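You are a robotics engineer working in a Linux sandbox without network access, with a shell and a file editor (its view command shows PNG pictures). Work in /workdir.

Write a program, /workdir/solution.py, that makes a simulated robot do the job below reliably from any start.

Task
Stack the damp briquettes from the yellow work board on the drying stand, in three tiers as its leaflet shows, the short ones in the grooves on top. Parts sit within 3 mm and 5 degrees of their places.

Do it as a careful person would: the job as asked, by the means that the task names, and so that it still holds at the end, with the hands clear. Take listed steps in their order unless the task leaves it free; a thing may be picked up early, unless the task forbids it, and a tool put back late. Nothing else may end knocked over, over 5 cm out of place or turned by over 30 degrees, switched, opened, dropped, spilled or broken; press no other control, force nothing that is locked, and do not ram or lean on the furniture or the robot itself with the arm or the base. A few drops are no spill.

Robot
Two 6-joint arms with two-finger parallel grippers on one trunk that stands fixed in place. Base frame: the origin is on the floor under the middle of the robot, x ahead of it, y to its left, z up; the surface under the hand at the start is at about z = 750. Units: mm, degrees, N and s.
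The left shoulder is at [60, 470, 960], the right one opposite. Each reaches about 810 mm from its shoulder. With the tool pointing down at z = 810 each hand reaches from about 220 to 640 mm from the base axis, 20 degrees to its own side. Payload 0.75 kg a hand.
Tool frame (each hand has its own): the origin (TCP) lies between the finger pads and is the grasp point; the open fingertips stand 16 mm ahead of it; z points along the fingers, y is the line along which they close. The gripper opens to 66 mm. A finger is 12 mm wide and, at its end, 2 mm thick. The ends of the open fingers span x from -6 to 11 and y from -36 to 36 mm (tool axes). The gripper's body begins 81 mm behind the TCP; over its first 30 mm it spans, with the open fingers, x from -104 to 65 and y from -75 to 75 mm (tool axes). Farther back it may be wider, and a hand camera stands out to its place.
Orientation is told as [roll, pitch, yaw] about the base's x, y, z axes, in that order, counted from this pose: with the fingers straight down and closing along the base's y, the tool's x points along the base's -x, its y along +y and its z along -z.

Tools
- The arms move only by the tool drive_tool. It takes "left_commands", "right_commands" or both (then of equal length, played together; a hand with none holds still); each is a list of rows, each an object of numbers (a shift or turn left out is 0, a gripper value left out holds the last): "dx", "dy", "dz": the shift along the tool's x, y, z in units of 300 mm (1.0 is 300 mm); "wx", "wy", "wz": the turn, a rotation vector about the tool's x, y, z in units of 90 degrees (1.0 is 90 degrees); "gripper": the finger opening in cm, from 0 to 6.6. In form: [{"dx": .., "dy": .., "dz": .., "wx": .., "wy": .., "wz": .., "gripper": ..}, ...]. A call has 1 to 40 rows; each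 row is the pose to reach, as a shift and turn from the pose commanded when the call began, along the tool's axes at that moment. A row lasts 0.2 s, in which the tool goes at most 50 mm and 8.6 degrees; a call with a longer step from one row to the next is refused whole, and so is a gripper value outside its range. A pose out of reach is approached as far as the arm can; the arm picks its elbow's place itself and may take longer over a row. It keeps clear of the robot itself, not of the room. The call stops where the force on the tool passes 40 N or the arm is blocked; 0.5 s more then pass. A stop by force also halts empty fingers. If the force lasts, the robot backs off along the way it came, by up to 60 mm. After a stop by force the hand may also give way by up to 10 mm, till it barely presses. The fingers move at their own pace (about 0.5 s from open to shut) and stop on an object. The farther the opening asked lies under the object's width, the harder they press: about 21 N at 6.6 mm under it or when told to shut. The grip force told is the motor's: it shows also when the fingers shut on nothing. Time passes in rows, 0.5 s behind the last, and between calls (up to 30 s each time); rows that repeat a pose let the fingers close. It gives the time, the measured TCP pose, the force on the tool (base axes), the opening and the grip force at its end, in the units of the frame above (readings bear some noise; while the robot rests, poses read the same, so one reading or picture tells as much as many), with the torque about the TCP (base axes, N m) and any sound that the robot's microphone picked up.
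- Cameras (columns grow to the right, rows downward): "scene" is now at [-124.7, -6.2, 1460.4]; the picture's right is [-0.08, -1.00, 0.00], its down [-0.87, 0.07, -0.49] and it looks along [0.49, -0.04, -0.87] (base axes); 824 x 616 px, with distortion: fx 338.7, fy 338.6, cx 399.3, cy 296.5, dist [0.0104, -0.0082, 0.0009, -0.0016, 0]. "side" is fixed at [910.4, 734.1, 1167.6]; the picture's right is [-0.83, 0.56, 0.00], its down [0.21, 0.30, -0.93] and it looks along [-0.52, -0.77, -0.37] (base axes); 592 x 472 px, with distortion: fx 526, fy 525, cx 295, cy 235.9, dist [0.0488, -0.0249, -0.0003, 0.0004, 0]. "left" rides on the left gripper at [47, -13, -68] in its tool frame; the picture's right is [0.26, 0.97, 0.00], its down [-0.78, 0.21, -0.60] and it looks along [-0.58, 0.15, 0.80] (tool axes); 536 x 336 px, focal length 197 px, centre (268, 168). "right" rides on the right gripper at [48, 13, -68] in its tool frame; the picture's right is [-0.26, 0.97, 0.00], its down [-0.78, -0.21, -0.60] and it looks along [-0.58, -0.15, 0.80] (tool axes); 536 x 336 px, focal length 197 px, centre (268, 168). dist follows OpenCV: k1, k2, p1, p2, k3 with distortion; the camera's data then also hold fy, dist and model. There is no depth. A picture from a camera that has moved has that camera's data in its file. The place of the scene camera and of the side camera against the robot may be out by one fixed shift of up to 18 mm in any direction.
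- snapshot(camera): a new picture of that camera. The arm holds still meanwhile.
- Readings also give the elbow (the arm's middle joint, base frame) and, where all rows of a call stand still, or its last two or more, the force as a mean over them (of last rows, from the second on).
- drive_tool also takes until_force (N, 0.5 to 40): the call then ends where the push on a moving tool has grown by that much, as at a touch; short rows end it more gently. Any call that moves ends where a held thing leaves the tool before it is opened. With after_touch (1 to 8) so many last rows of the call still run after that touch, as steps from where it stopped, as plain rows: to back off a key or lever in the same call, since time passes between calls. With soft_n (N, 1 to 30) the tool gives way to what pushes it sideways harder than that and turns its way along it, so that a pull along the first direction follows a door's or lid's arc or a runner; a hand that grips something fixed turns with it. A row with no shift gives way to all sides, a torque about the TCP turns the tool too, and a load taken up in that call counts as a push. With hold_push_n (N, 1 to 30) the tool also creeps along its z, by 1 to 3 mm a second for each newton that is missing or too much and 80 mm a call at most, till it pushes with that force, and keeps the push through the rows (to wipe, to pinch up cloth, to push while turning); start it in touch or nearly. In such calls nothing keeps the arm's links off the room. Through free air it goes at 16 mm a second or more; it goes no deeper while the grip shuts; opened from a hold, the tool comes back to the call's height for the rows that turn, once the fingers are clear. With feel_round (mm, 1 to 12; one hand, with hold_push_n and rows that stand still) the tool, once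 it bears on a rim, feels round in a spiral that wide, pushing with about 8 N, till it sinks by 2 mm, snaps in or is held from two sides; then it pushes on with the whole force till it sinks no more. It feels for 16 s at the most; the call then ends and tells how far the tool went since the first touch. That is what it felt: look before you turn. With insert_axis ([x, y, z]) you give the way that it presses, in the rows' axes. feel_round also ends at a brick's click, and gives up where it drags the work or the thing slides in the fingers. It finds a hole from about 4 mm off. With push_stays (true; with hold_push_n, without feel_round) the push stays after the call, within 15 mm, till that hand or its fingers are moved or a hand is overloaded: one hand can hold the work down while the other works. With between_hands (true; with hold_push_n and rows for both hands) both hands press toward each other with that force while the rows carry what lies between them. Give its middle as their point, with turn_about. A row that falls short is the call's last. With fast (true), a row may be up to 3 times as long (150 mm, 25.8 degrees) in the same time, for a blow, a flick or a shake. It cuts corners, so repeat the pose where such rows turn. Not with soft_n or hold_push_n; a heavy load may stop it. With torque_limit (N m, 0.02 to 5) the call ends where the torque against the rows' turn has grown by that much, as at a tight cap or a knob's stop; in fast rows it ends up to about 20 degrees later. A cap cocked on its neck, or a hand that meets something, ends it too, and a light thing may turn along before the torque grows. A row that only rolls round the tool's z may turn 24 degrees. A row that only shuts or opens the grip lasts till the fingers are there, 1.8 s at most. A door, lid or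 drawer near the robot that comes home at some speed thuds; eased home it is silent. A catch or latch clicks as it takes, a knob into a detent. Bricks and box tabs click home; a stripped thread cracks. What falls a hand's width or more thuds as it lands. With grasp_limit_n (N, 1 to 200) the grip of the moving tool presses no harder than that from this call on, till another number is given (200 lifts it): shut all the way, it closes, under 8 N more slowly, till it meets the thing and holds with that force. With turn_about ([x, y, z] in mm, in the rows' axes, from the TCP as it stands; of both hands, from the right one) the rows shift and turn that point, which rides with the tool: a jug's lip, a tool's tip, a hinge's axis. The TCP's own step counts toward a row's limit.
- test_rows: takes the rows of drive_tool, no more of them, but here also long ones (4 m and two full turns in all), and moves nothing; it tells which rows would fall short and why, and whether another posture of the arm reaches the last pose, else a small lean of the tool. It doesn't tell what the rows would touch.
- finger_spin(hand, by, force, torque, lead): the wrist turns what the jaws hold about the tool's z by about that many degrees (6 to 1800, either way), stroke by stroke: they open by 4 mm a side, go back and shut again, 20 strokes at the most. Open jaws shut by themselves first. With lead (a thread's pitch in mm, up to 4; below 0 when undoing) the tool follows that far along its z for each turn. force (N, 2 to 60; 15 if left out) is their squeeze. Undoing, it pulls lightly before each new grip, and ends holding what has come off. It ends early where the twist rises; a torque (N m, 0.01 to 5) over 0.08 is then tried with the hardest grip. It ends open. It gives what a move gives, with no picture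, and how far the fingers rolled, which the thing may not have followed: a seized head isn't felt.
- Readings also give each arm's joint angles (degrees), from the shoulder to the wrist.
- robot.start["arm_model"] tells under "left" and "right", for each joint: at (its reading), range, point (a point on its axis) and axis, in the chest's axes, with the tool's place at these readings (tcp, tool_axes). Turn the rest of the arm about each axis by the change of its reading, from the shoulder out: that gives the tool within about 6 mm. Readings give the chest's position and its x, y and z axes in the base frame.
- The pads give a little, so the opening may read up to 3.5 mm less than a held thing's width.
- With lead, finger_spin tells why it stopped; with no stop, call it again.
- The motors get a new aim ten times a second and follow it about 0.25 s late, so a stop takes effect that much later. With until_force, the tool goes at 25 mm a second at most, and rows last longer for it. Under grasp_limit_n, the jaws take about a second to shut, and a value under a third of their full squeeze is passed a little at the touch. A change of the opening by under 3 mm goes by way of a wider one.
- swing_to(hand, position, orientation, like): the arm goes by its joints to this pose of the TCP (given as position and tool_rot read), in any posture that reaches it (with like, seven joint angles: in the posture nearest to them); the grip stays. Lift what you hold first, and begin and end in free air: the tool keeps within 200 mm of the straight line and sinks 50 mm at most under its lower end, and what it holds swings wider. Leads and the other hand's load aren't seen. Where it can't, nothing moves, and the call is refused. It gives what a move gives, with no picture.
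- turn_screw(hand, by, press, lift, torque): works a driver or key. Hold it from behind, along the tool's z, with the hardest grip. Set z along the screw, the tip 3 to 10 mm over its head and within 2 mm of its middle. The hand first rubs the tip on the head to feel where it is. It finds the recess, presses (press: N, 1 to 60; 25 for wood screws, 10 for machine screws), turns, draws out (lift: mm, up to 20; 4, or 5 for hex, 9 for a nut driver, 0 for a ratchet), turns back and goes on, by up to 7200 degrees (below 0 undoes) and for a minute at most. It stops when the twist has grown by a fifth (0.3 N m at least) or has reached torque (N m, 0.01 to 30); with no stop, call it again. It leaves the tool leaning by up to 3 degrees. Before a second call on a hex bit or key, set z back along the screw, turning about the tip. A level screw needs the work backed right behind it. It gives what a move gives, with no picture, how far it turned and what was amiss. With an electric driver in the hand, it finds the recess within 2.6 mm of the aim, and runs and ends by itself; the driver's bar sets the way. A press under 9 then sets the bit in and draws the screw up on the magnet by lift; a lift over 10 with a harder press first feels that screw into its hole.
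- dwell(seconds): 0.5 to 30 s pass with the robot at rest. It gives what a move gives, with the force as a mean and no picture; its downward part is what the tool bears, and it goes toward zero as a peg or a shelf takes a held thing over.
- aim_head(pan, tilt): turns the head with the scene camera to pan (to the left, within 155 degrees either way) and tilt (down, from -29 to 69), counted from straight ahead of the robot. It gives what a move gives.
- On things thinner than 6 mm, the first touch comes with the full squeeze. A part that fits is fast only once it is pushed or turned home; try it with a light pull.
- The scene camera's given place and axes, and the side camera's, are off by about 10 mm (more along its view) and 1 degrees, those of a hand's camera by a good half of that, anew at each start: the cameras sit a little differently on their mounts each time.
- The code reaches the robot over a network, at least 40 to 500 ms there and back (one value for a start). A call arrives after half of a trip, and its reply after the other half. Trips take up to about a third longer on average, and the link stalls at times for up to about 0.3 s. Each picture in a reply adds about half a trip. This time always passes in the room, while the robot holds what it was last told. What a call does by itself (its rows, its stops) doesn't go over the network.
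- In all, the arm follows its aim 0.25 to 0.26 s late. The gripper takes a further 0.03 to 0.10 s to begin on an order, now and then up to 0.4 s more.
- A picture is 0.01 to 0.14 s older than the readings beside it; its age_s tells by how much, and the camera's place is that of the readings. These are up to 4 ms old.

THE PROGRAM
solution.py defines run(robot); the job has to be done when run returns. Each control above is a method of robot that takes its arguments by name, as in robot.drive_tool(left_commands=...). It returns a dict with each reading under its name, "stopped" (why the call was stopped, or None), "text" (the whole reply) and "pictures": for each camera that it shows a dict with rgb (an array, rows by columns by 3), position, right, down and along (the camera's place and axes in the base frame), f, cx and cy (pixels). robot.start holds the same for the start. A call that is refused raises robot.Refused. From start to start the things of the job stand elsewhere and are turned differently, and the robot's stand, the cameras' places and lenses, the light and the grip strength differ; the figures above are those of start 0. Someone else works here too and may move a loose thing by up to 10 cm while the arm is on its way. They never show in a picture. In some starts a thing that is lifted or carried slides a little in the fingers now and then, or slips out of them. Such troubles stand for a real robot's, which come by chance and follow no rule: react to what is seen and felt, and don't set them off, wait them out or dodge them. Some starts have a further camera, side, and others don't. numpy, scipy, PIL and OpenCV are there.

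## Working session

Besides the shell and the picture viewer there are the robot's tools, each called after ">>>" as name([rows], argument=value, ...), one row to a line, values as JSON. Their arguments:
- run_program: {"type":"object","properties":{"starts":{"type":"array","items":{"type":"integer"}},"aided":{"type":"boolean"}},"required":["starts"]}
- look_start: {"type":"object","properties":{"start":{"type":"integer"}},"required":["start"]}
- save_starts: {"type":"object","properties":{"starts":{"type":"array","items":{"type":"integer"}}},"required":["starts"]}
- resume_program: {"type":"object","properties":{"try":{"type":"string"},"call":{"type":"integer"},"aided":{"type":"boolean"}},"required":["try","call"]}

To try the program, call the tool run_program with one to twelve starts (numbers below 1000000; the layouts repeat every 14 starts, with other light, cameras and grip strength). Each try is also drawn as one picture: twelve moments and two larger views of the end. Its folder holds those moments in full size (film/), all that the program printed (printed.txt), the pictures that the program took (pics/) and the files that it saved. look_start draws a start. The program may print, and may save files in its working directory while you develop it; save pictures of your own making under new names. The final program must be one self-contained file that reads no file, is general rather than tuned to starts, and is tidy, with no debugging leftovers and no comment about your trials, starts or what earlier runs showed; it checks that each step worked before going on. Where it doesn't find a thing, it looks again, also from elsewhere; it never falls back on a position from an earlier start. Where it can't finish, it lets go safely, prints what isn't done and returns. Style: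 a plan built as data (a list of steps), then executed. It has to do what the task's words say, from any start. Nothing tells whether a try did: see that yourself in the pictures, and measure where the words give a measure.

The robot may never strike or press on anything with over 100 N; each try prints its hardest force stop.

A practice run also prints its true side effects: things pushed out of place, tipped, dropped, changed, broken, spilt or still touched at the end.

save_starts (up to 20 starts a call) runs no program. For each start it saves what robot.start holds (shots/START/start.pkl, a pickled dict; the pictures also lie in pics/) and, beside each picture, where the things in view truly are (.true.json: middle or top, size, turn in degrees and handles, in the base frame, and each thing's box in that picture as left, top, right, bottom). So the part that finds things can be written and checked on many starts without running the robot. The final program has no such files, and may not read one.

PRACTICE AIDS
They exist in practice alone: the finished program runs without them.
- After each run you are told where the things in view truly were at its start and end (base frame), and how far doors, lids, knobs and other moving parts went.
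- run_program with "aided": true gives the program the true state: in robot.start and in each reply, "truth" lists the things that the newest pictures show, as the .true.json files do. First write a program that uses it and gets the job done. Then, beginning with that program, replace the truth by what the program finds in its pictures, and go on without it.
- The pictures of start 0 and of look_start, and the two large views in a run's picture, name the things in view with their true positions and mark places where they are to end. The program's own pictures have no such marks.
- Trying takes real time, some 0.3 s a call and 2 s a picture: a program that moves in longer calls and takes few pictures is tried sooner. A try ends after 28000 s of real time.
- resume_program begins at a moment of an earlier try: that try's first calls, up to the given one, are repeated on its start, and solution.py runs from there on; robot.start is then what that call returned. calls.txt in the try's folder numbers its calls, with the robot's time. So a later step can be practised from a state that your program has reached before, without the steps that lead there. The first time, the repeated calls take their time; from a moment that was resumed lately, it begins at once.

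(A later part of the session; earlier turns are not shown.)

```bash
cd /workdir && cat src/c2_search.py src/d_arm.py
```

```text
# ---------------------------------------------------------------- searching a picture for shapes

Find = namedtuple("Find", "score fill crowd shape pose")


def window(image, low, shape):
    """A part of an image, filled up with zeros where it sticks out."""
    move = np.float32([[1, 0, -low[0]], [0, 1, -low[1]]])
    return cv2.warpAffine(image, move, (int(shape[1]), int(shape[0])), flags=cv2.INTER_NEAREST)


def blank(view, image, body, grow=1):
    """Count the pixels of a body as unknown."""
    patch, low = view.outline(body.shape, body.pose)
    image[window(cv2.dilate(patch, None, iterations=grow), -low, image.shape) > 0] = 0


class Template:
    """The outline of a shape at a pose, to be slid over the picture by up to reach mm."""

    def __init__(self, view, shape, place, reach):
        self.view, self.shape, self.pose = view, shape, place
        self.middle = apply(place, shape.corners.mean(0))
        steps = view.project(self.middle + np.array([0 * X, X, Y]))
        steps = steps[1:] - steps[0]
        self.slide = np.ceil(reach * np.abs(steps).max(0)).astype(int).clip(1, 150)
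        self.pixel_area = (size(self.middle - view.pose[:3, 3]) / view.f[0]) ** 2
        inside, self.low = view.outline(shape, place)
        self.inside = inside.astype(np.float32)
        self.rim = cv2.dilate(self.inside, None, iterations=2) - self.inside

    def best(self, image):
        height, width = self.inside.shape
        area = window(image, self.low - self.slide, (height, width) + 2 * self.slide[::-1])
        _, score, _, (column, row) = cv2.minMaxLoc(cv2.matchTemplate(area, self.inside - self.rim, cv2.TM_CCORR))
        under = area[row:row + height, column:column + width]
        fill, crowd = ((under * part).sum() / (part.sum() + 1) for part in (self.inside, self.rim))
        pixel = self.view.project(self.middle) + (column, row) - self.slide
        moved = self.view.onto(pixel[None], self.middle[2])[0] - self.middle
        return Find(score * self.pixel_area, fill, crowd, self.shape, shifted(self.pose, moved))


def search(view, image, guesses, reach, least_fill):
    """Explain what the image marks by shapes near the guesses (shape, pose), the best match first."""
    templates = [Template(view, shape, place, reach) for shape, place in guesses]
    found, before = [], -1
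    while templates and len(found) > before:
        before, scores = len(found), np.array([t.best(image).score for t in templates])
        while scores.max() > 0:
            k = scores.argmax()
            find = templates[k].best(image)
            if find.score < scores[k] - 1e-3:
                scores[k] = find.score
            elif find.fill < least_fill or find.crowd > 0:
                scores[k] = 0
            else:
                found.append(Template(view, find.shape, find.pose, 8).best(image))
                blank(view, image, found[-1])
    return found


def blob_middles(view, image, height):
    """The middles of the patches that the image marks, at that height, the largest first."""
    marked = cv2.morphologyEx((image > 0).astype(np.uint8), cv2.MORPH_CLOSE, np.ones((9, 9), np.uint8))
    _, _, stats, middles = cv2.connectedComponentsWithStats(cv2.erode(marked, None))
    order = 1 + np.argsort(-stats[1:, cv2.CC_STAT_AREA])
    return view.onto(middles[order], height)


def find_one(view, image, shape, height, headings, near, within):
    """The best match of a large flat-standing shape to one of the largest marked patches near a point."""
    finds, lift = [], shape.corners.mean(0)
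    for middle in [m for m in blob_middles(view, image, height + lift[2]) if size(m[:2] - near[:2]) < within][:3]:
        places = [pose(middle - turn(Z, a) @ lift, turn(Z, a)) for a in headings]
        find = max((Template(view, shape, p, 60).best(image) for p in places), key=lambda f: f.score)
        for spread in (6, 2):
            places = [find.pose @ turned(Z, a) for a in np.linspace(-spread, spread, 5)]
            find = max((Template(view, shape, p, 20).best(image) for p in places), key=lambda f: f.score)
        finds.append(find)
    return max(finds, key=lambda f: f.score, default=None)
# ---------------------------------------------------------------- an arm's kinematics, and the errors of its readings

STRAIGHTEST = 16.0     # the elbow stays bent by at least this much
JOINT_AXES = np.array([Z, Y, Y, Z, Y, Z])


class Linkage:
    """Waist, shoulder, elbow and a three-joint wrist. With all joints at zero the arm would point straight up."""

    def __init__(self, start, hand):
        model = start["arm_model"][hand]
        real = [i for i, axis in enumerate(model["axis"]) if any(axis)]
        chest = pose(start["chest position"], np.array(start["chest axes"], float).T)
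        _, self.shoulder, elbow, _, wrist, _ = apply(chest, np.array(model["point"])[real])
        tool = chest @ pose(model["tcp"], np.array(model["tool_axes"]).T)
        self.upper, self.fore, self.hand = size(elbow - self.shoulder), size(wrist - elbow), size(tool[:3, 3] - wrist)
        zeros = (self.solve(tool) - np.array(model["at"])[real]) * JOINT_AXES[:, 1]
        self.low, self.high = np.array(model["range"])[real].T + zeros

    def links(self, joints):
        """The pose of the far end of each link. The last one is the tool's."""
        T, links = pose(self.shoulder), []
        for k, length in enumerate((0, self.upper, self.fore, 0, 0, self.hand)):
            T = T @ turned(JOINT_AXES[k], joints[..., k]) @ pose(length * Z)
            links.append(T)
        return links

    def forward(self, joints):
        return self.links(joints)[-1]

    def solve(self, T, straightest=0.0):
        """The joints for a pose of the tool. Where that is too far, the wrist stops short of it."""
        x, y, z = np.moveaxis(T[..., :3, 3] - self.hand * T[..., :3, 2] - self.shoulder, -1, 0)
        cosine = (x * x + y * y + z * z - self.upper ** 2 - self.fore ** 2) / (2 * self.upper * self.fore)
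        waist, elbow = np.arctan2(y, x), np.arccos(np.clip(cosine, -1, np.cos(np.radians(straightest))))
        shoulder = (np.arctan2(np.hypot(x, y), z)
                    - np.arctan2(self.fore * np.sin(elbow), self.upper + self.fore * np.cos(elbow)))
        M = turn(Y, -np.degrees(shoulder + elbow)) @ turn(Z, -np.degrees(waist)) @ T[..., :3, :3]
        wrist = (np.arctan2(M[..., 1, 2], M[..., 0, 2]), np.arccos(np.clip(M[..., 2, 2], -1, 1)),
                 np.arctan2(M[..., 2, 1], -M[..., 2, 0]))
        return np.degrees(np.stack([waist, shoulder, elbow, *wrist], -1))

    @staticmethod
    def loads(joints):
        """How hard gravity turns each joint, as a share of the most that it could."""
        _, shoulder, elbow, roll, pitch, _ = np.moveaxis(np.radians(joints), -1, 0)
        out, up = np.sin(shoulder + elbow), np.cos(shoulder + elbow)
        return np.stack([0 * out, (np.sin(shoulder) + out) / 2, out, -out * np.sin(roll) * np.sin(pitch),
                         out * np.cos(roll) * np.cos(pitch) + up * np.sin(pitch), 0 * out], -1)

    def divide(self, corners, mm, degrees):
        """Postures from the first to the last of these, in steps of the tool no longer than that."""
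        path = [corners[0]]
        for a, b in zip(corners[:-1], corners[1:]):
            tools = self.forward(np.linspace(a, b, 9))
            steps = np.linalg.norm(step_between(tools[:-1], tools[1:]).reshape(-1, 2, 3), axis=-1)
            path += list(np.linspace(a, b, 2 + int(8 * (steps / (mm, degrees)).max()))[1:])


class Calibration:
    """Where the tool truly is in the world for given joint readings, learnt from pictures by a Kalman filter."""

    SPREAD = np.array([0.7, 0.7, 0.5, 1.6, 1.8, 2.6,       # the joints' zeros
                       0.0, 0.3, 0.9, 1.1, 1.0, 0.0,       # how far they give under load
                       15., 15., 6.0, 0.5, 0.5, 1.0,       # the robot against the world frame, about MIDDLE
                       0.8, 0.8, 0.8, 0.3, 0.3, 0.3,       # the tool against the wrist
                       0.9, 0.9, 0.9, 0.2, 0.2, 0.2])      # the rest, which holds only nearby
    MIDDLE = pose((400, 0, BOARD_TOP))

    def __init__(self, linkage):
        self.linkage, self.errors, self.doubt = linkage, np.zeros(30), np.diag(self.SPREAD ** 2)

    def split(self, errors):
        zeros, give, base, hand, rest = np.split(errors, 5, -1)
        return zeros, give, self.MIDDLE @ step_pose(base) @ inverse(self.MIDDLE), step_pose(hand + rest)

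    def links(self, joints, errors=None):
        zeros, give, base, hand = self.split(self.errors if errors is None else errors)
        links = [base @ T for T in self.linkage.links(joints + zeros + give * self.linkage.loads(joints))]
        return links[:-1] + [links[-1] @ hand]

    def forward(self, joints, errors=None):
        return self.links(joints, errors)[-1]

    def solve(self, T):
        zeros, give, base, hand = self.split(self.errors)
        bent = self.linkage.solve(inverse(base) @ T @ inverse(hand), STRAIGHTEST + zeros[2] + give[2]) - zeros
        return bent - give * self.linkage.loads(bent - give * self.linkage.loads(bent))

    def rates(self, joints):
        """How the tool steps along its own axes for a unit of each error."""
        nudged = self.forward(joints, self.errors + np.eye(30) * 1e-3)
        return step_of(inverse(self.forward(joints)) @ nudged).T / 1e-3

    def tool_doubt(self, joints):
        rates = self.rates(joints)
        return rates @ self.doubt @ rates.T

    def correct(self, joints, step, doubt_left):
        """Take in that the tool was seen that step away from where it was believed to be."""
        before = self.tool_doubt(joints)
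        gain = self.doubt @ self.rates(joints).T @ inverse(before)
        self.errors = self.errors + gain @ step
        self.doubt = self.doubt - gain @ (before - doubt_left) @ gain.T

    def age(self, mm):
        """The tool has gone so far, and what held nearby fades."""
        keep = np.r_[np.ones(24), np.full(6, np.exp(-mm / 300))]
        fresh = 1 - keep ** 2 + np.r_[np.zeros(24), np.full(6, 0.05)]
        self.errors, self.doubt = self.errors * keep, self.doubt * np.outer(keep, keep) + np.diag(fresh * self.SPREAD ** 2)


# ---------------------------------------------------------------- driving an arm

ROW_KEYS, ROW_UNITS = ("dx", "dy", "dz", "wx", "wy", "wz"), np.array([300, 300, 300, 90, 90, 90])
OPEN = 66.0


class Arm:
    """One arm, with its camera and what it holds. Friction is met by aiming each joint past its goal."""

    def __init__(self, robot, name):
        self.robot, self.name = robot, name
        self.linkage = Linkage(robot.start, name)
        self.calibration = Calibration(self.linkage)
        self.lags = np.array([[-0.1, 0.3, 0.0, -0.2, -0.25, -0.2],      # reading less aim, after turning forward
                              [0.1, 1.7, 0.9, 0.2, 0.3, 0.2]])          # and after turning back
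        self.held = self.in_hand = self.grip_used = self.joints = None
        self.mishaps = []                                               # poses of the tool that led to trouble
        self.read(robot.start)
        self.aim = self.linkage.forward(self.joints)
        self.mount = inverse(self.aim) @ View(robot.start["pictures"][name]).pose

    @property
    def tool(self):
        return self.calibration.forward(self.joints)

    def fingers(self):
        return [Body(FINGERS[side], self.tool @ pose(Y * side * self.width / 2)) for side in (-1, 1)]

    def read(self, reply):
        axes = Rotation.from_euler("xyz", reply[self.name + "_tool_rot"], degrees=True).as_matrix() @ DOWN
        reading = pose(reply[self.name + "_position"], axes)
        if self.joints is not None:
            step = step_between(self.linkage.forward(self.joints), reading)
            self.calibration.age(size(step[:3]) + 3 * size(step[3:]))
        self.joints, self.width = self.linkage.solve(reading), reply[self.name + "_gripper_width"]
        if self.held is not None:
            self.held.pose = self.tool @ self.in_hand
            if self.width < 5:
                self.held = None

    def send(self, aims, opening=None, **options):
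        """Run through these poses, given as the robot would read them. Tells why it was stopped, if it was."""
        rows = [dict(zip(ROW_KEYS, map(float, step / ROW_UNITS))) for step in step_of(inverse(self.aim) @ aims)]
        if opening is not None:
            rows[0]["gripper"] = min(opening, OPEN) / 10
        reply = self.robot.drive_tool(**{self.name + "_commands": rows}, **options)
        self.aim = aims[-1]
        self.read(reply)
        return reply["stopped"]

    def take_aim(self):
        """Make the pose that the robot commands known again. Only for free air."""
        aim = self.linkage.forward(self.joints - self.lags.mean(0))
        angles = Rotation.from_matrix(aim[:3, :3] @ DOWN).as_euler("xyz", degrees=True)
        with contextlib.suppress(self.robot.Refused):
            self.read(self.robot.swing_to(hand=self.name, position=aim[:3, 3].tolist(), orientation=angles.tolist()))
            self.aim = aim

    def follow(self, aims, opening=None, **options):
        """Run through these aims for the joints. After a stop, rise clear and give up."""
        aims, held = self.linkage.divide([self.linkage.solve(self.aim), *aims], 48, 8.3)[1:], self.held
        for part in np.array_split(aims, 1 + len(aims) // 21):
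            stopped = self.send(self.linkage.forward(part), opening, **options)
            stopped = stopped or (self.held is not held and "its fingers are empty")
            if stopped:
                self.aim = self.linkage.forward(self.joints)
                self.send(shifted(self.aim, np.outer([25, 50], Z)))
                self.take_aim()
                raise Trouble(f"the {self.name} arm was stopped: {stopped}")

    def drive(self, path, opening=None, free=True):
        """Lead the joints through these postures. In free air, learn how far they lag behind their aims."""
        steps = np.diff([self.joints, *path], axis=0)
        if np.abs(steps).max() > 45:
            raise Trouble(f"the {self.name} wrist would flip over")
        sense, aims = np.zeros(6), []
        for joints, step in zip(path, steps):
            sense = np.where(np.abs(step) > 0.01, np.sign(step), sense)
            aims.append(joints - self.lags.mean(0) - sense * (self.lags[0] - self.lags[1]) / 2)
        self.follow(aims + aims[-1:], opening)
        if free:
            surprise = (self.joints - path[-1]) * np.abs(sense)
            shared = np.minimum(np.abs(steps).sum(0) / 40, 0.5)
            self.lags += surprise * np.where([sense > 0, sense < 0], 0.9, shared)
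            self.lags[0], self.lags[1] = np.minimum(self.lags[0], self.lags[1]), np.maximum(self.lags[0], self.lags[1])

    def travel(self, corners, opening=None):
        """Go through these postures, easing off at the end."""
        path = self.linkage.divide([self.joints, *corners], 42, 7.5)
        self.drive([*path[1:-1], *(path[-1] + (path[-2] - path[-1]) * share for share in (0.35, 0.08, 0))], opening)

    def glide(self, T, pace=10.0, free=True):
        """Go to a pose in a straight line, pace mm a row."""
        here = self.tool
        step = step_of(inverse(here) @ T)
        rows = 1 + int(max(size(step[:3]), 3 * size(step[3:])) / pace)
        shares = np.r_[np.arange(1, rows), rows - 0.25, rows] / rows
        self.drive(self.calibration.solve(here @ step_pose(np.outer(shares, step))), free=free)

    def settle(self, T, tolerance, tries=3):
        """Trim the pose till it is within the tolerance of T, sparing the joints with most friction."""
        for _ in range(tries):
            miss = step_between(self.tool, T) / tolerance
            if np.abs(miss).max() <= 1:
                return
            ease = np.array([1.0, 0.4, 0.4, 1.0, 1.0, 1.0])
            nudged = self.calibration.forward(self.joints + np.diag(ease) * 1e-3)
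            rates = (step_between(self.tool, nudged) / 1e-3 / tolerance).T
            change = ease * np.linalg.solve(rates.T @ rates + 0.5 * np.eye(6), rates.T @ miss)
            self.drive([self.joints + np.where(np.abs(change) > 0.025, change, 0)])

    def grip(self, opening, force=200):
        """Move the fingers, with the joints left at ease."""
        self.follow([self.joints - self.lags.mean(0)] * (3 if opening else 6), opening, grasp_limit_n=force)

    def snapshot(self):
        view = View(self.robot.snapshot(camera=self.name)["pictures"][self.name])
        view.pose = self.tool @ self.mount
        return view
```

```bash
cd /workdir && cat src/e_world.py src/f_plan.py
```

```text
# ---------------------------------------------------------------- what lies where

COUNTS = {LONG: 12, SHORT: 3, RAIL: 4}
ON_FEET = np.eye(4)
ON_SIDE = pose((0, -35, 13), turn(X, -90))       # a rail that lies on its side, in the frame of its footprint
FLAT = np.array([5, 5, 0.01, 0.01, 0.01, 3])     # slack of a thing that can only slide about
SEARCHED_MARGIN = 190                            # parts are looked for up to this far off the board


def upright(body):
    """Whether a part rests the way it is to be stacked."""
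    return body.pose[2, 2] > 0.9 if body.shape is RAIL else abs(body.pose[2, 0]) < 0.5


class World:
    """The fixtures and the parts, as far as they have been seen."""

    def __init__(self, view):
        yellow, orange = view.likeness(YELLOW), view.likeness(ORANGE)
        board = find_one(view, np.maximum(yellow, 0) - np.maximum(orange, 0), BOARD, BOARD_TOP,
                         range(-90, 90, 10), near=np.array([450, 0]), within=400)
        if board is None or board.fill < 0.15:
            raise Trouble("the work board is not in view")
        self.board, self.platform = Body(BOARD, board.pose), Body(PLATFORM, pose())
        self.table, self.stand = Body(TABLE, self.find_table(view)), Body(STAND, self.find_stand(view))
        self.clutter, self.parts, self.mirages = [], [], []
        self.level(view, (24, 10, 5), 2.5)
        self.clutter = self.find_clutter(view)
        self.survey(view)
        self.level(view, (5, 4), 1)

    @property
    def bodies(self):
        return [self.stand, self.board, self.table, self.platform] + self.clutter + self.parts

    def loose(self, shape=None):
        return [p for p in self.parts if p.place is None and shape in (None, p.shape)]

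    def missing(self, shape):
        return COUNTS[shape] - sum(p.shape is shape for p in self.parts)

    def find_table(self, view):
        """The middle of the table's near edge, or of where the table begins to show."""
        edges = self.board.pose @ pose([(-BOARD_HALF[0] - x, 0, TABLE_TOP - BOARD_TOP) for x in range(0, 200, 4)])
        lines = view.project(apply(edges, np.outer(range(-300, 301, 20), Y)))
        bare = (view.sample(view.likeness(ORANGE), lines) > 0).mean(1) > 0.15
        return edges[np.flatnonzero(bare).max(initial=0)]

    def find_stand(self, view):
        image = np.maximum(view.likeness(BLUE), 0) - np.maximum(view.likeness(YELLOW), 0)
        stand = find_one(view, image, STAND, BOARD_TOP, range(-180, 0, 10), near=self.board.at, within=250)
        if stand is None or stand.fill < 0.1:
            raise Trouble("the drying stand is not in view")
        return stand.pose

    def level(self, view, spans, scale):
        """Set the camera's height and tilt by the board and what stands on it."""
        self.board.slack = self.stand.slack = FLAT * scale
        self.give_slack(self.parts)
        fit(view, self.bodies, [self.stand, self.board] + self.parts, np.diag([0, 0, 6, 0.6, 0.6, 0]) ** 2 * scale ** 2,
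            pose(self.board.at), spans=spans)
        self.board.slack = self.stand.slack = None
        self.table.pose = self.find_table(view)

    def find_clutter(self, view):
        """The leaflet, and a bin at each end of the board where there is no bare table."""
        clutter, orange = [], view.likeness(ORANGE)
        for side in (-1, 1):
            strip = apply(self.board.pose, [(x, side * (BOARD_HALF[1] + y), -9) for x in range(-150, 151, 30)
                                            for y in (40, 70, 100)])
            if (view.sample(orange, view.project(strip)[None]) > 0).mean() < 0.1:
                clutter.append(Body(BIN, self.table.pose @ pose((0, side * (BOARD_HALF[1] + 160), 0))))
        white = view.likeness(WHITE)
        white[:] = np.maximum(white, 0) - np.maximum(orange, 0) * 2
        leaflet = find_one(view, white, LEAFLET, TABLE_TOP, range(-60, 61, 10), near=self.board.at, within=900)
        return clutter + ([Body(LEAFLET, leaflet.pose)] if leaflet is not None and leaflet.fill > 0.4 else [])

    def over_board(self, points, margin=0.0):
        return (np.abs(apply(inverse(self.board.pose), points)[..., :2]) < BOARD_HALF + margin).all(-1)

    def resting(self, shape, spot, angle, stance=ON_FEET):
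        """The pose of a part that rests on the board, on the table or across the board's edge."""
        along = np.array([-PEG_AT, PEG_AT]) if shape is RAIL else np.linspace(-1, 1, 9) * shape.corners[:, 0].max()
        level = pose((*spot[:2], 0), turn(Z, angle))
        ground = np.where(self.over_board(apply(level, np.outer(along, X))), BOARD_TOP, TABLE_TOP)
        slopes = np.linspace(-0.25, 0.25, 51)
        heights = (ground - np.outer(slopes, along)).max(1) + np.abs(slopes)
        k = heights.argmin()
        lean = pose((0, 0, heights[k] + (0 if shape is RAIL else RADIUS)), turn(Y, -np.degrees(slopes[k])))
        return level @ lean @ stance

    def give_slack(self, parts):
        """Loose parts may slide; at the board's edge they may also lean."""
        for part in parts:
            corners = apply(part.pose, part.shape.hull.corners)
            at_edge = self.over_board(corners, 6).any() and not self.over_board(corners).all()
            rise, lean = (2.5, 4) if at_edge or self.on_stand(part) else (0.4, 0.4)
            part.pivot = pose()
            if part.place is not None:
                part.slack = np.array([0.7, 0.7, 0.7, 0.5, 0.3, 0.3] if part.shape is RAIL else [2, 2, 0.5, 0.01, 0.5, 2])
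            elif part.shape is not RAIL:
                part.slack = np.array([4, 4, rise, 0.01, lean, 4])
            elif upright(part):
                part.slack = np.array([4, 4, rise, lean, lean / 4, 2])
            else:
                part.slack = np.array([4, rise, 4, lean + 2, 2, lean / 4])
        return parts

    def unexplained(self, view, material, others):
        """Where the picture shows this material, other than on things that are known."""
        image = view.likeness(material)
        for body in others:
            if body.shape not in (BOARD, TABLE):
                blank(view, image, body)
        return image

    def spots(self, view, image, height, pitch):
        """Points of a grid over the work area round which the image marks something."""
        far = BOARD_HALF + SEARCHED_MARGIN
        grid = np.mgrid[-far[0]:far[0]:pitch, -far[1]:far[1]:pitch].reshape(2, -1).T
        grid = apply(self.board.pose, np.c_[grid, np.full(len(grid), height)])
        pixels = view.project(grid[:, None] + np.mgrid[-4:5, -4:5, 0:1].reshape(3, -1).T * pitch / 8)
        solid = cv2.erode((image > 0).astype(np.float32), None)
        return grid[(view.sample(solid, pixels) * view.shows(pixels)).sum(1) > 2]

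    def settled(self, view, find, stance):
        """A found part, moved along the line of sight to where it can rest."""
        middle = find.shape.corners.mean(0)
        pixel = view.project(apply(find.pose, middle))[None]
        above = apply(stance, middle)[2] + (0 if find.shape is RAIL else RADIUS)
        spot = view.onto(pixel, BOARD_TOP + above)[0]
        if not self.over_board(spot):
            spot = view.onto(pixel, TABLE_TOP + above)[0]
        spot -= turn(Z, heading(find.pose)) @ apply(stance, middle)
        return Body(find.shape, self.resting(find.shape, spot, heading(find.pose), stance))

    def on_stand(self, part):
        """Whether a part lies on the stand or on the stack, in its place or not."""
        return (np.abs(apply(inverse(self.stand.pose), part.at)[:2]) < STAND.corners[:, :2].max(0)).all()

    def in_work_area(self, points):
        beyond = np.maximum(np.abs(apply(inverse(self.board.pose), points)[..., :2]) - BOARD_HALF, 0)
        return (np.linalg.norm(beyond, axis=-1) < SEARCHED_MARGIN) & (apply(inverse(self.table.pose), points)[..., 0] > 0)

    def has_room(self, part):
        """Whether a part would not stick deep in something that is known."""
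        others = [b for b in self.bodies if b is not part and b.shape not in (BOARD, TABLE, LEAFLET)]
        return (gaps(apply(part.pose, part.shape.probes), others) < -4).mean() < 0.08

    def admit(self, view, finds, stances, covers):
        """Fit new finds to the picture's edges, each in the stance that suits it best, and keep those that match."""
        new = [self.settled(view, find, stances[0]) for find in finds]
        if new:
            fit(view, self.bodies + covers + new, self.give_slack(new), spans=(10, 5, 4))
        for part, find in zip(new, finds):
            if len(stances) > 1:
                twins = [self.settled(view, find, stance) for stance in stances]
                choose(view, self.bodies + covers, part, self.give_slack(twins))
                part.twins = [twin.pose for twin in twins]
            doubted = any(size(part.at - spot) < 20 for spot in self.mirages)
            clear = part.support > (0.62 if part.shape is RAIL else 0.75) and part.seen > (40 if doubted else 8)
            if clear and self.in_work_area(part.at) and self.has_room(part):
                self.parts.append(part)

    def discover(self, view, shapes, material, headings, stances, covers):
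        """Add the parts of these shapes that the picture shows and that are not yet known."""
        image = self.unexplained(view, material, self.bodies + covers)
        guesses = [(shape, self.resting(shape, spot, angle, stances[0]))
                   for spot in self.spots(view, image, RADIUS, 70) for shape in shapes for angle in headings]
        self.admit(view, search(view, image, guesses, 40, 0.45), stances, covers)

    def discover_standing_rails(self, view, covers):
        """Add a rail between each two pegs, dark reddish spots on wood, that have wood between them."""
        wood = self.unexplained(view, WOOD, self.bodies + covers)
        width = int(22 * view.f[0] / size(view.pose[:3, 3] - self.stand.at)) | 1
        green, disc = view.rgb[..., 1], cv2.getStructuringElement(cv2.MORPH_ELLIPSE, (width, width))
        dip = cv2.GaussianBlur(cv2.morphologyEx(green, cv2.MORPH_CLOSE, disc) - green, (0, 0), width / 8)
        marked = (dip == cv2.dilate(dip, disc)) & (dip > 0.3 * green) & (tint_of(view.rgb)[..., 0] > 0.07)
        marked &= cv2.blur(np.maximum(wood, 0), (width, width)) > 0.15
        pegs = view.onto(np.argwhere(marked)[:, ::-1], BOARD_TOP + TIER + 5)
        templates = []
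        for a, b in itertools.combinations(pegs[self.in_work_area(pegs)], 2):
            if abs(size(b - a) - 2 * PEG_AT) < 12:
                angle = np.degrees(np.arctan2(b[1] - a[1], b[0] - a[0]))
                templates.append(Template(view, RAIL, pose((a + b) / 2 - (TIER + 5) * Z, turn(Z, angle)), 3))
        finds = []
        while templates and len(finds) <= self.missing(RAIL):
            find = max((t.best(wood) for t in templates), key=lambda f: f.score)
            if find.fill < 0.1:
                break
            finds.append(find)
            blank(view, wood, find, grow=0)
            templates = [t for t in templates if np.abs(apply(inverse(find.pose), t.pose[:3, 3])[:2] / (200, 22)).max() > 1]
        self.admit(view, finds, [ON_FEET], covers)

    def survey(self, view, covers=(), held=()):
        """Follow the loose parts, forget those that are gone, and add those that are new."""
        loose, covers = [p for p in self.loose() if not self.on_stand(p) and p not in held], list(covers)
        if loose:
            fit(view, self.bodies + covers, self.give_slack(loose), spans=(6, 4))
            self.parts = [p for p in self.parts if p not in loose or p.support > 0.45 or p.seen < 8]
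        self.add_new(view, covers)

    def add_new(self, view, covers):
        if self.missing(RAIL) > 0:
            self.discover_standing_rails(view, covers)
        if self.missing(RAIL) > 0:
            self.discover(view, [RAIL], WOOD, range(-180, 180, 6), [ON_SIDE, ON_FEET], covers)
        self.discover(view, [LONG, SHORT], COAL, range(-90, 90, 12), [ON_FEET], covers)
# ---------------------------------------------------------------- ways to hold a part

# The tool's pose in the part's frame and the fingers' widths, shut and open. Only a firm grip will do for stacking.
Grip = namedtuple("Grip", "pose width opening cost firm", defaults=[True])
PITCHES = range(-60, 61, 15)
RELEASE_ROOM = 8.0                                 # how far the fingers open to let go


def grip_pose(point, axes, ahead):
    """The tool with the middle line of its fingers through a point, which lies so far ahead of the TCP."""
    return pose(point, axes @ DOWN) @ pose((-3.8, 0, -ahead))


def side_grips(shifts, cost=0.0):
    """Grips round a briquette. The shallower ones let the hand lean farther sideways."""
    return [Grip(grip_pose(X * shift, turn(Y, pitch), ahead), 2 * RADIUS, opening,
                 cost + (pitch / 50) ** 2 + (shift / 17) ** 2 + extra)
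            for shift in shifts for pitch in PITCHES for ahead, opening, extra in ((5, 48, 0), (9, 45, 1), (13, 42, 4))]


def beam_grips():
    """Grips on a rail's beam: flat on a tooth, or, to reach farther, leaning on two edges in a notch."""
    flat = [Grip(grip_pose((shift, 0, 52), turn(Y, pitch), 3), 14, 32, (pitch / 50) ** 2 + (shift / 35) ** 2)
            for shift in (-NOTCH_PITCH, 0, NOTCH_PITCH) for pitch in PITCHES]
    return flat + [Grip(grip_pose((shift, 0, 51), turn(X, roll) @ turn(Y, pitch), 2), 17.5, 40, 4 + (pitch / 50) ** 2, False)
                   for shift in (-NOTCH_PITCH / 2, NOTCH_PITCH / 2) for pitch in PITCHES[1:-1] for roll in (-36, 36)]


def leg_grips():
    """Grips on a rail's leg from under the beam. With these a rail can be turned about its length."""
    return [Grip(grip_pose((PEG_AT, -np.sign(lean) * 3, 20), turn(X, lean) @ turn(Z, spin), 6), 26, 42, 8, False)
            for lean in (-135, -115, -90, -55, -45, 45, 55, 90, 115, 135) for spin in (-90, 90)]


GRIPS = {LONG: side_grips((-30, -15, 0, 15, 30)),
         SHORT: [Grip(grip_pose(0 * X, turn(Z, 90), 6), 52, OPEN, 0)] + side_grips((0,), 3),
         RAIL: beam_grips() + leg_grips()}
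ROLLS = np.array([0, -12, 12, -24, 24, -33, 33, -41, 41, -48, 48])
TURNS = np.array([turned(Z, flip) @ turned(X, roll) for roll in ROLLS for flip in (0, 180)])
TURN_COSTS = np.repeat((ROLLS / 25) ** 2, 2)       # turns leave a briquette as it is; only the first two a rail

# ---------------------------------------------------------------- keeping clear of things

FINGER_POINTS = np.vstack([np.linspace(s.corners[:4], s.corners[4:], 5).reshape(-1, 3) for s in FINGERS[1].solids[:2]]
                          + [[(x, y, z) for x in (-25, 22) for y in (10, 34) for z in (-55, -75)]])
HAND_BALLS = np.array([(x, y, -96, 19) for x in (-16, 16) for y in (-58, -29, 0, 29, 58)]
                      + [(-83, 0, -108, 29), (-50, 0, -112, 25), (52, 0, -75, 26), (0, 0, -135, 36), (0, 0, -180, 42)])


def finger_points(tools, openings):
    points = FINGER_POINTS + Y * np.asarray(openings)[..., None, None] / 2
    return apply(tools, np.concatenate([points, points * (1, -1, 1)], -2))


def arm_balls(arm, joints):
    """Middles and radii of balls that cover the gripper's body and the arm, for each posture."""
    shoulder, elbow, wrist, _, _, tool = arm.calibration.links(joints)
    limbs = [np.linspace(a[:, :3, 3], b[:, :3, 3], 9, axis=1)[:, 1:] for a, b in ((shoulder, elbow), (elbow, wrist))]
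    return np.concatenate([apply(tool, HAND_BALLS[:, :3]), *limbs], 1), np.r_[HAND_BALLS[:, 3], np.full(16, 36)]


def least_gaps(points, bodies, radii=0.0):
    """For each row of points, the least gap."""
    radii = np.broadcast_to(radii, points.shape[:2]).ravel()
    return gaps(points.reshape(-1, 3), bodies, radii, enough=25.0).reshape(points.shape[:2]).min(1)


def strain(arm, joints):
    """How awkward postures are: endless beyond the joints' ranges."""
    _, _, elbow, roll, pitch, spin = np.moveaxis(joints, -1, 0)
    spare = np.minimum(joints - arm.linkage.low, arm.linkage.high - joints).min(-1)
    cost = (np.maximum(58 - elbow, 0) / 18) ** 2 + (np.maximum(35 - pitch, 0) / 12) ** 2
    cost += (np.maximum(8 - spare, 0) / 4) ** 2 + (roll / 70) ** 2 + (spin / 150) ** 2
    return np.where((spare > 1) & (elbow > STRAIGHTEST + 3) & (pitch > 14) & (np.abs(roll) < 110), cost, np.inf)


def squint(arm, tools):
    """How poorly the hand's camera looks down on the work from these poses."""
    return (np.maximum(np.degrees(np.arccos(-(tools @ arm.mount)[:, 2, 2])) - 40, 0) / 12) ** 2


def wariness(arm, tools):
    """How much these poses resemble those that led to trouble."""
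    scale = np.array([40, 40, 40, 30, 30, 30])
    return sum(3 * np.exp(-((step_between(T, tools) / scale) ** 2).sum(-1)) for T in arm.mishaps if len(tools))


def crowding(arm, tools, openings, bodies):
    """How cramped it is to come to each pose along the fingers. These may graze the ground or a loose briquette."""
    count, tools = len(tools), (tools[:, None] @ pose(np.outer([0, -12, -30, -60], Z))).reshape(-1, 4, 4)
    middles, radii = arm_balls(arm, arm.calibration.solve(tools))
    gap = least_gaps(middles, bodies, radii).reshape(count, -1).min(1)
    cost = np.where(gap > 4, np.maximum(14 - gap, 0) / 5, np.inf)
    points = finger_points(tools, np.repeat(openings, 4)).reshape(count, -1, 3)
    ground = [b for b in bodies if b.shape in (BOARD, TABLE)]
    soft = [b for b in bodies if b.shape in (LONG, SHORT) and b.place is None]
    for group, least in ((ground, -1.5), (soft, -6), ([b for b in bodies if b not in ground + soft], 1)):
        left = np.isfinite(cost)
        gap = least_gaps(points[left], group)
        cost[left] += np.where(gap > least, 0.6 * np.maximum(4 - gap, 0), np.inf)
    return cost


def detours(arm, goal):
    """Pairs of postures to go by on the way to the goal: first straight above both ends, then anywhere near them."""
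    def raised(joints, height):
        return arm.calibration.solve(shifted(arm.calibration.forward(joints), height * Z)) if height else joints

    for up, down in sorted(itertools.product((0, 30, 60, 100, 150, 210), repeat=2), key=sum):
        yield raised(arm.joints, up), raised(goal, down)
    rng = np.random.default_rng(0)
    for share in np.linspace(0.3, 1, 200):
        aside = rng.normal((0, -15, 0, 0, 10, 0), (15, 10, 10, 0, 10, 0), (2, 6)) * share * rng.integers(2, size=(2, 1))
        yield np.array([arm.joints, goal]) + aside


def route(arm, goal, bodies, opening, margin=14.0):
    """Postures that lead clear of everything to the goal posture, as low as may be."""
    best, best_lack = None, 6.0
    for first, second in detours(arm, goal):
        corners = np.array([arm.joints, first, second, goal])
        if corners[1:3, 4].min() < 10 or corners[1:3, 2].min() < STRAIGHTEST - 2:
            continue
        path = arm.linkage.divide(corners, 18, 6)
        tools = arm.calibration.forward(path)
        points = finger_points(tools, opening)
        if arm.held is not None:
            points = np.concatenate([points, apply(tools @ arm.in_hand, arm.held.shape.probes)], 1)
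        middles, radii = arm_balls(arm, path)
        gap = np.minimum(least_gaps(points, bodies), least_gaps(middles, bodies, radii))
        gone = np.r_[0, np.linalg.norm(np.diff(points, axis=0), axis=-1).max(1).cumsum()]
        lack = (np.minimum(margin, np.minimum(gap[0] + gone / 8, gap[-1] + (gone[-1] - gone) / 8)) - gap).max()
        if lack < 1.5:
            return corners[1:]
        if lack < best_lack:
            best, best_lack = corners[1:], lack
    if best is None:
        raise Trouble(f"the {arm.name} arm has no free way")
    return best


# ---------------------------------------------------------------- choosing part, hand, grip and stopovers

Hold = namedtuple("Hold", "arm grip turn target")     # the tool is at the target's pose @ turn @ grip.pose
STOPOVER_COST = 4.0


class Options:
    """What it costs to have each hand, with each grip and turn, at each of some resting poses."""

    def __init__(self, targets, ways, turns, bodies):
        self.targets, self.ways, self.bodies = targets, ways, bodies
        self.grips = TURNS[:turns] @ np.array([grip.pose for _, grip in ways])[:, None]
        self.openings = np.array([grip.opening for _, grip in ways])
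        own = TURN_COSTS[:turns] + np.array([grip.cost / 2 for _, grip in ways])[:, None]
        if turns > 2:
            own[finger_points(self.grips, self.openings[:, None])[..., 2].min(-1) < -RADIUS - 1.5] = np.inf
        self.cost = np.tile(own, (len(targets), 1, 1))
        self.cost[np.outer([t.place is not None for t in targets], [not grip.firm for _, grip in ways]) > 0] = np.inf
        for arm in {arm for arm, _ in ways}:
            its = np.isfinite(own) & self.ways_of(arm)
            for cost, target in zip(self.cost, targets):
                tools = target.pose @ self.grips[its]
                awkward = strain(arm, arm.calibration.solve(tools))
                cost[its] += wariness(arm, tools) + (awkward if target.place is None else 2 * awkward + squint(arm, tools))
        self.known, self.best = np.zeros(self.cost.shape, bool), self.cost.min(2)

    def ways_of(self, arm):
        return np.array([[a is arm] for a, _ in self.ways])

    def hold(self, target, way):
        return Hold(*self.ways[way], TURNS[self.cost[target, way].argmin()], self.targets[target])

    def confirm(self, target, way):
        """Whether the cost of a way is final. If not, add what it costs to get the hand in, also for the next best."""
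        arm, body, cost, known = self.ways[way][0], self.targets[target], self.cost[target], self.known[target]
        if known[way, cost[way].argmin()]:
            return True
        rank = np.where(self.ways_of(arm) & ~known, cost, np.inf)
        rank[way] -= 1000
        some = np.unravel_index(np.argsort(rank, axis=None)[:min(30, np.isfinite(rank).sum())], rank.shape)
        cost[some] += crowding(arm, body.pose @ self.grips[some], self.openings[some[0]],
                               [b for b in self.bodies if b is not body])
        known[some], self.best[target] = True, cost.min(1)
        return False


def cheapest_chain(sources, spots, places):
    """The holds of the cheapest way from a source to a place, with up to two stopovers, and its cost."""
    for _ in range(2000):
        to_go, onward = [places.best.min(0)], []
        for _ in range(2 if spots.targets else 0):
            onward.append((spots.best + to_go[-1]).min(1) + STOPOVER_COST)
            to_go.append(np.minimum(to_go[-1], (spots.best + onward[-1][:, None]).min(0)))
        totals = sources.best + to_go[-1]
        if not np.isfinite(totals.min()):
            break
        source, way = np.unravel_index(totals.argmin(), totals.shape)
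        chain = [(sources, source, way)]
        for level in reversed(range(len(onward))):
            if to_go[level + 1][way] < to_go[level][way]:
                spot = (spots.best[:, way] + onward[level]).argmin()
                chain.append((spots, spot, way))
                way = (spots.best[spot] + to_go[level]).argmin()
                chain.append((spots, spot, way))
        chain.append((places, places.best[:, way].argmin(), way))
        if all(options.confirm(target, way) for options, target, way in chain[-1:] + chain[:-1]):
            return [options.hold(target, way) for options, target, way in chain], totals.min()
    return None, np.inf


def free_spots(world, shape, bodies, lying=False):
    """Poses on the board where a part may be set down for a while."""
    x, y = BOARD_HALF - (25, 45)
    grid = np.mgrid[-x:x:9j, -y:y:15j, 0:1].reshape(3, -1).T
    stances = [pose(RADIUS * Z)] if shape is not RAIL else [ON_FEET, ON_SIDE] if lying else [ON_FEET]
    stances = [turned(Z, angle) @ T for T in stances for angle in range(0, 360 if T is ON_SIDE else 180, 30)]
    poses = (world.board.pose @ pose(grid)[:, None] @ np.array(stances)).reshape(-1, 4, 4)
    if shape is RAIL:
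        poses = poses[world.over_board(apply(poses, shape.hull.corners), -8).all(1)]
    others = [b for b in bodies if b.shape not in (BOARD, TABLE)]
    poses = poses[least_gaps(apply(poses, shape.probes[::3]), others) > 20]
    return [Body(shape, T) for T in poses]


def plan_transfer(world, arms, parts, targets, bodies):
    """The holds by which one of these parts gets to one of these targets, or None. A held part starts from the hand."""
    shape, holder = parts[0].shape, next((arm for arm in arms if arm.held is parts[0]), None)
    ways, turns = [(arm, grip) for arm in arms for grip in GRIPS[shape]], 2 if shape is RAIL else len(TURNS)
    if holder is not None:
        firm = holder.grip_used.firm or (holder.grip_used.firm is not None and holder.width < 14.5)
        ways.append((holder, Grip(inverse(holder.in_hand), holder.width, holder.width + RELEASE_ROOM, 0, firm)))
    sources = Options(parts, ways, turns, bodies)
    if holder is not None:
        sources.best[0] = np.r_[np.full(len(ways) - 1, np.inf), 0]
        sources.known[:] = True
    bodies = [b for b in bodies if len(parts) > 1 or b is not parts[0]]
    ends = Options(targets, ways, min(turns, 14), bodies)
    chain, cost = cheapest_chain(sources, Options([], ways, 2, bodies), ends)
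    if cost > STOPOVER_COST + 3:
        spots = free_spots(world, shape, bodies, lying=not all(map(upright, parts)))
        chain, cost = cheapest_chain(sources, Options(spots, ways, min(turns, 10), bodies), ends)
    return chain
```

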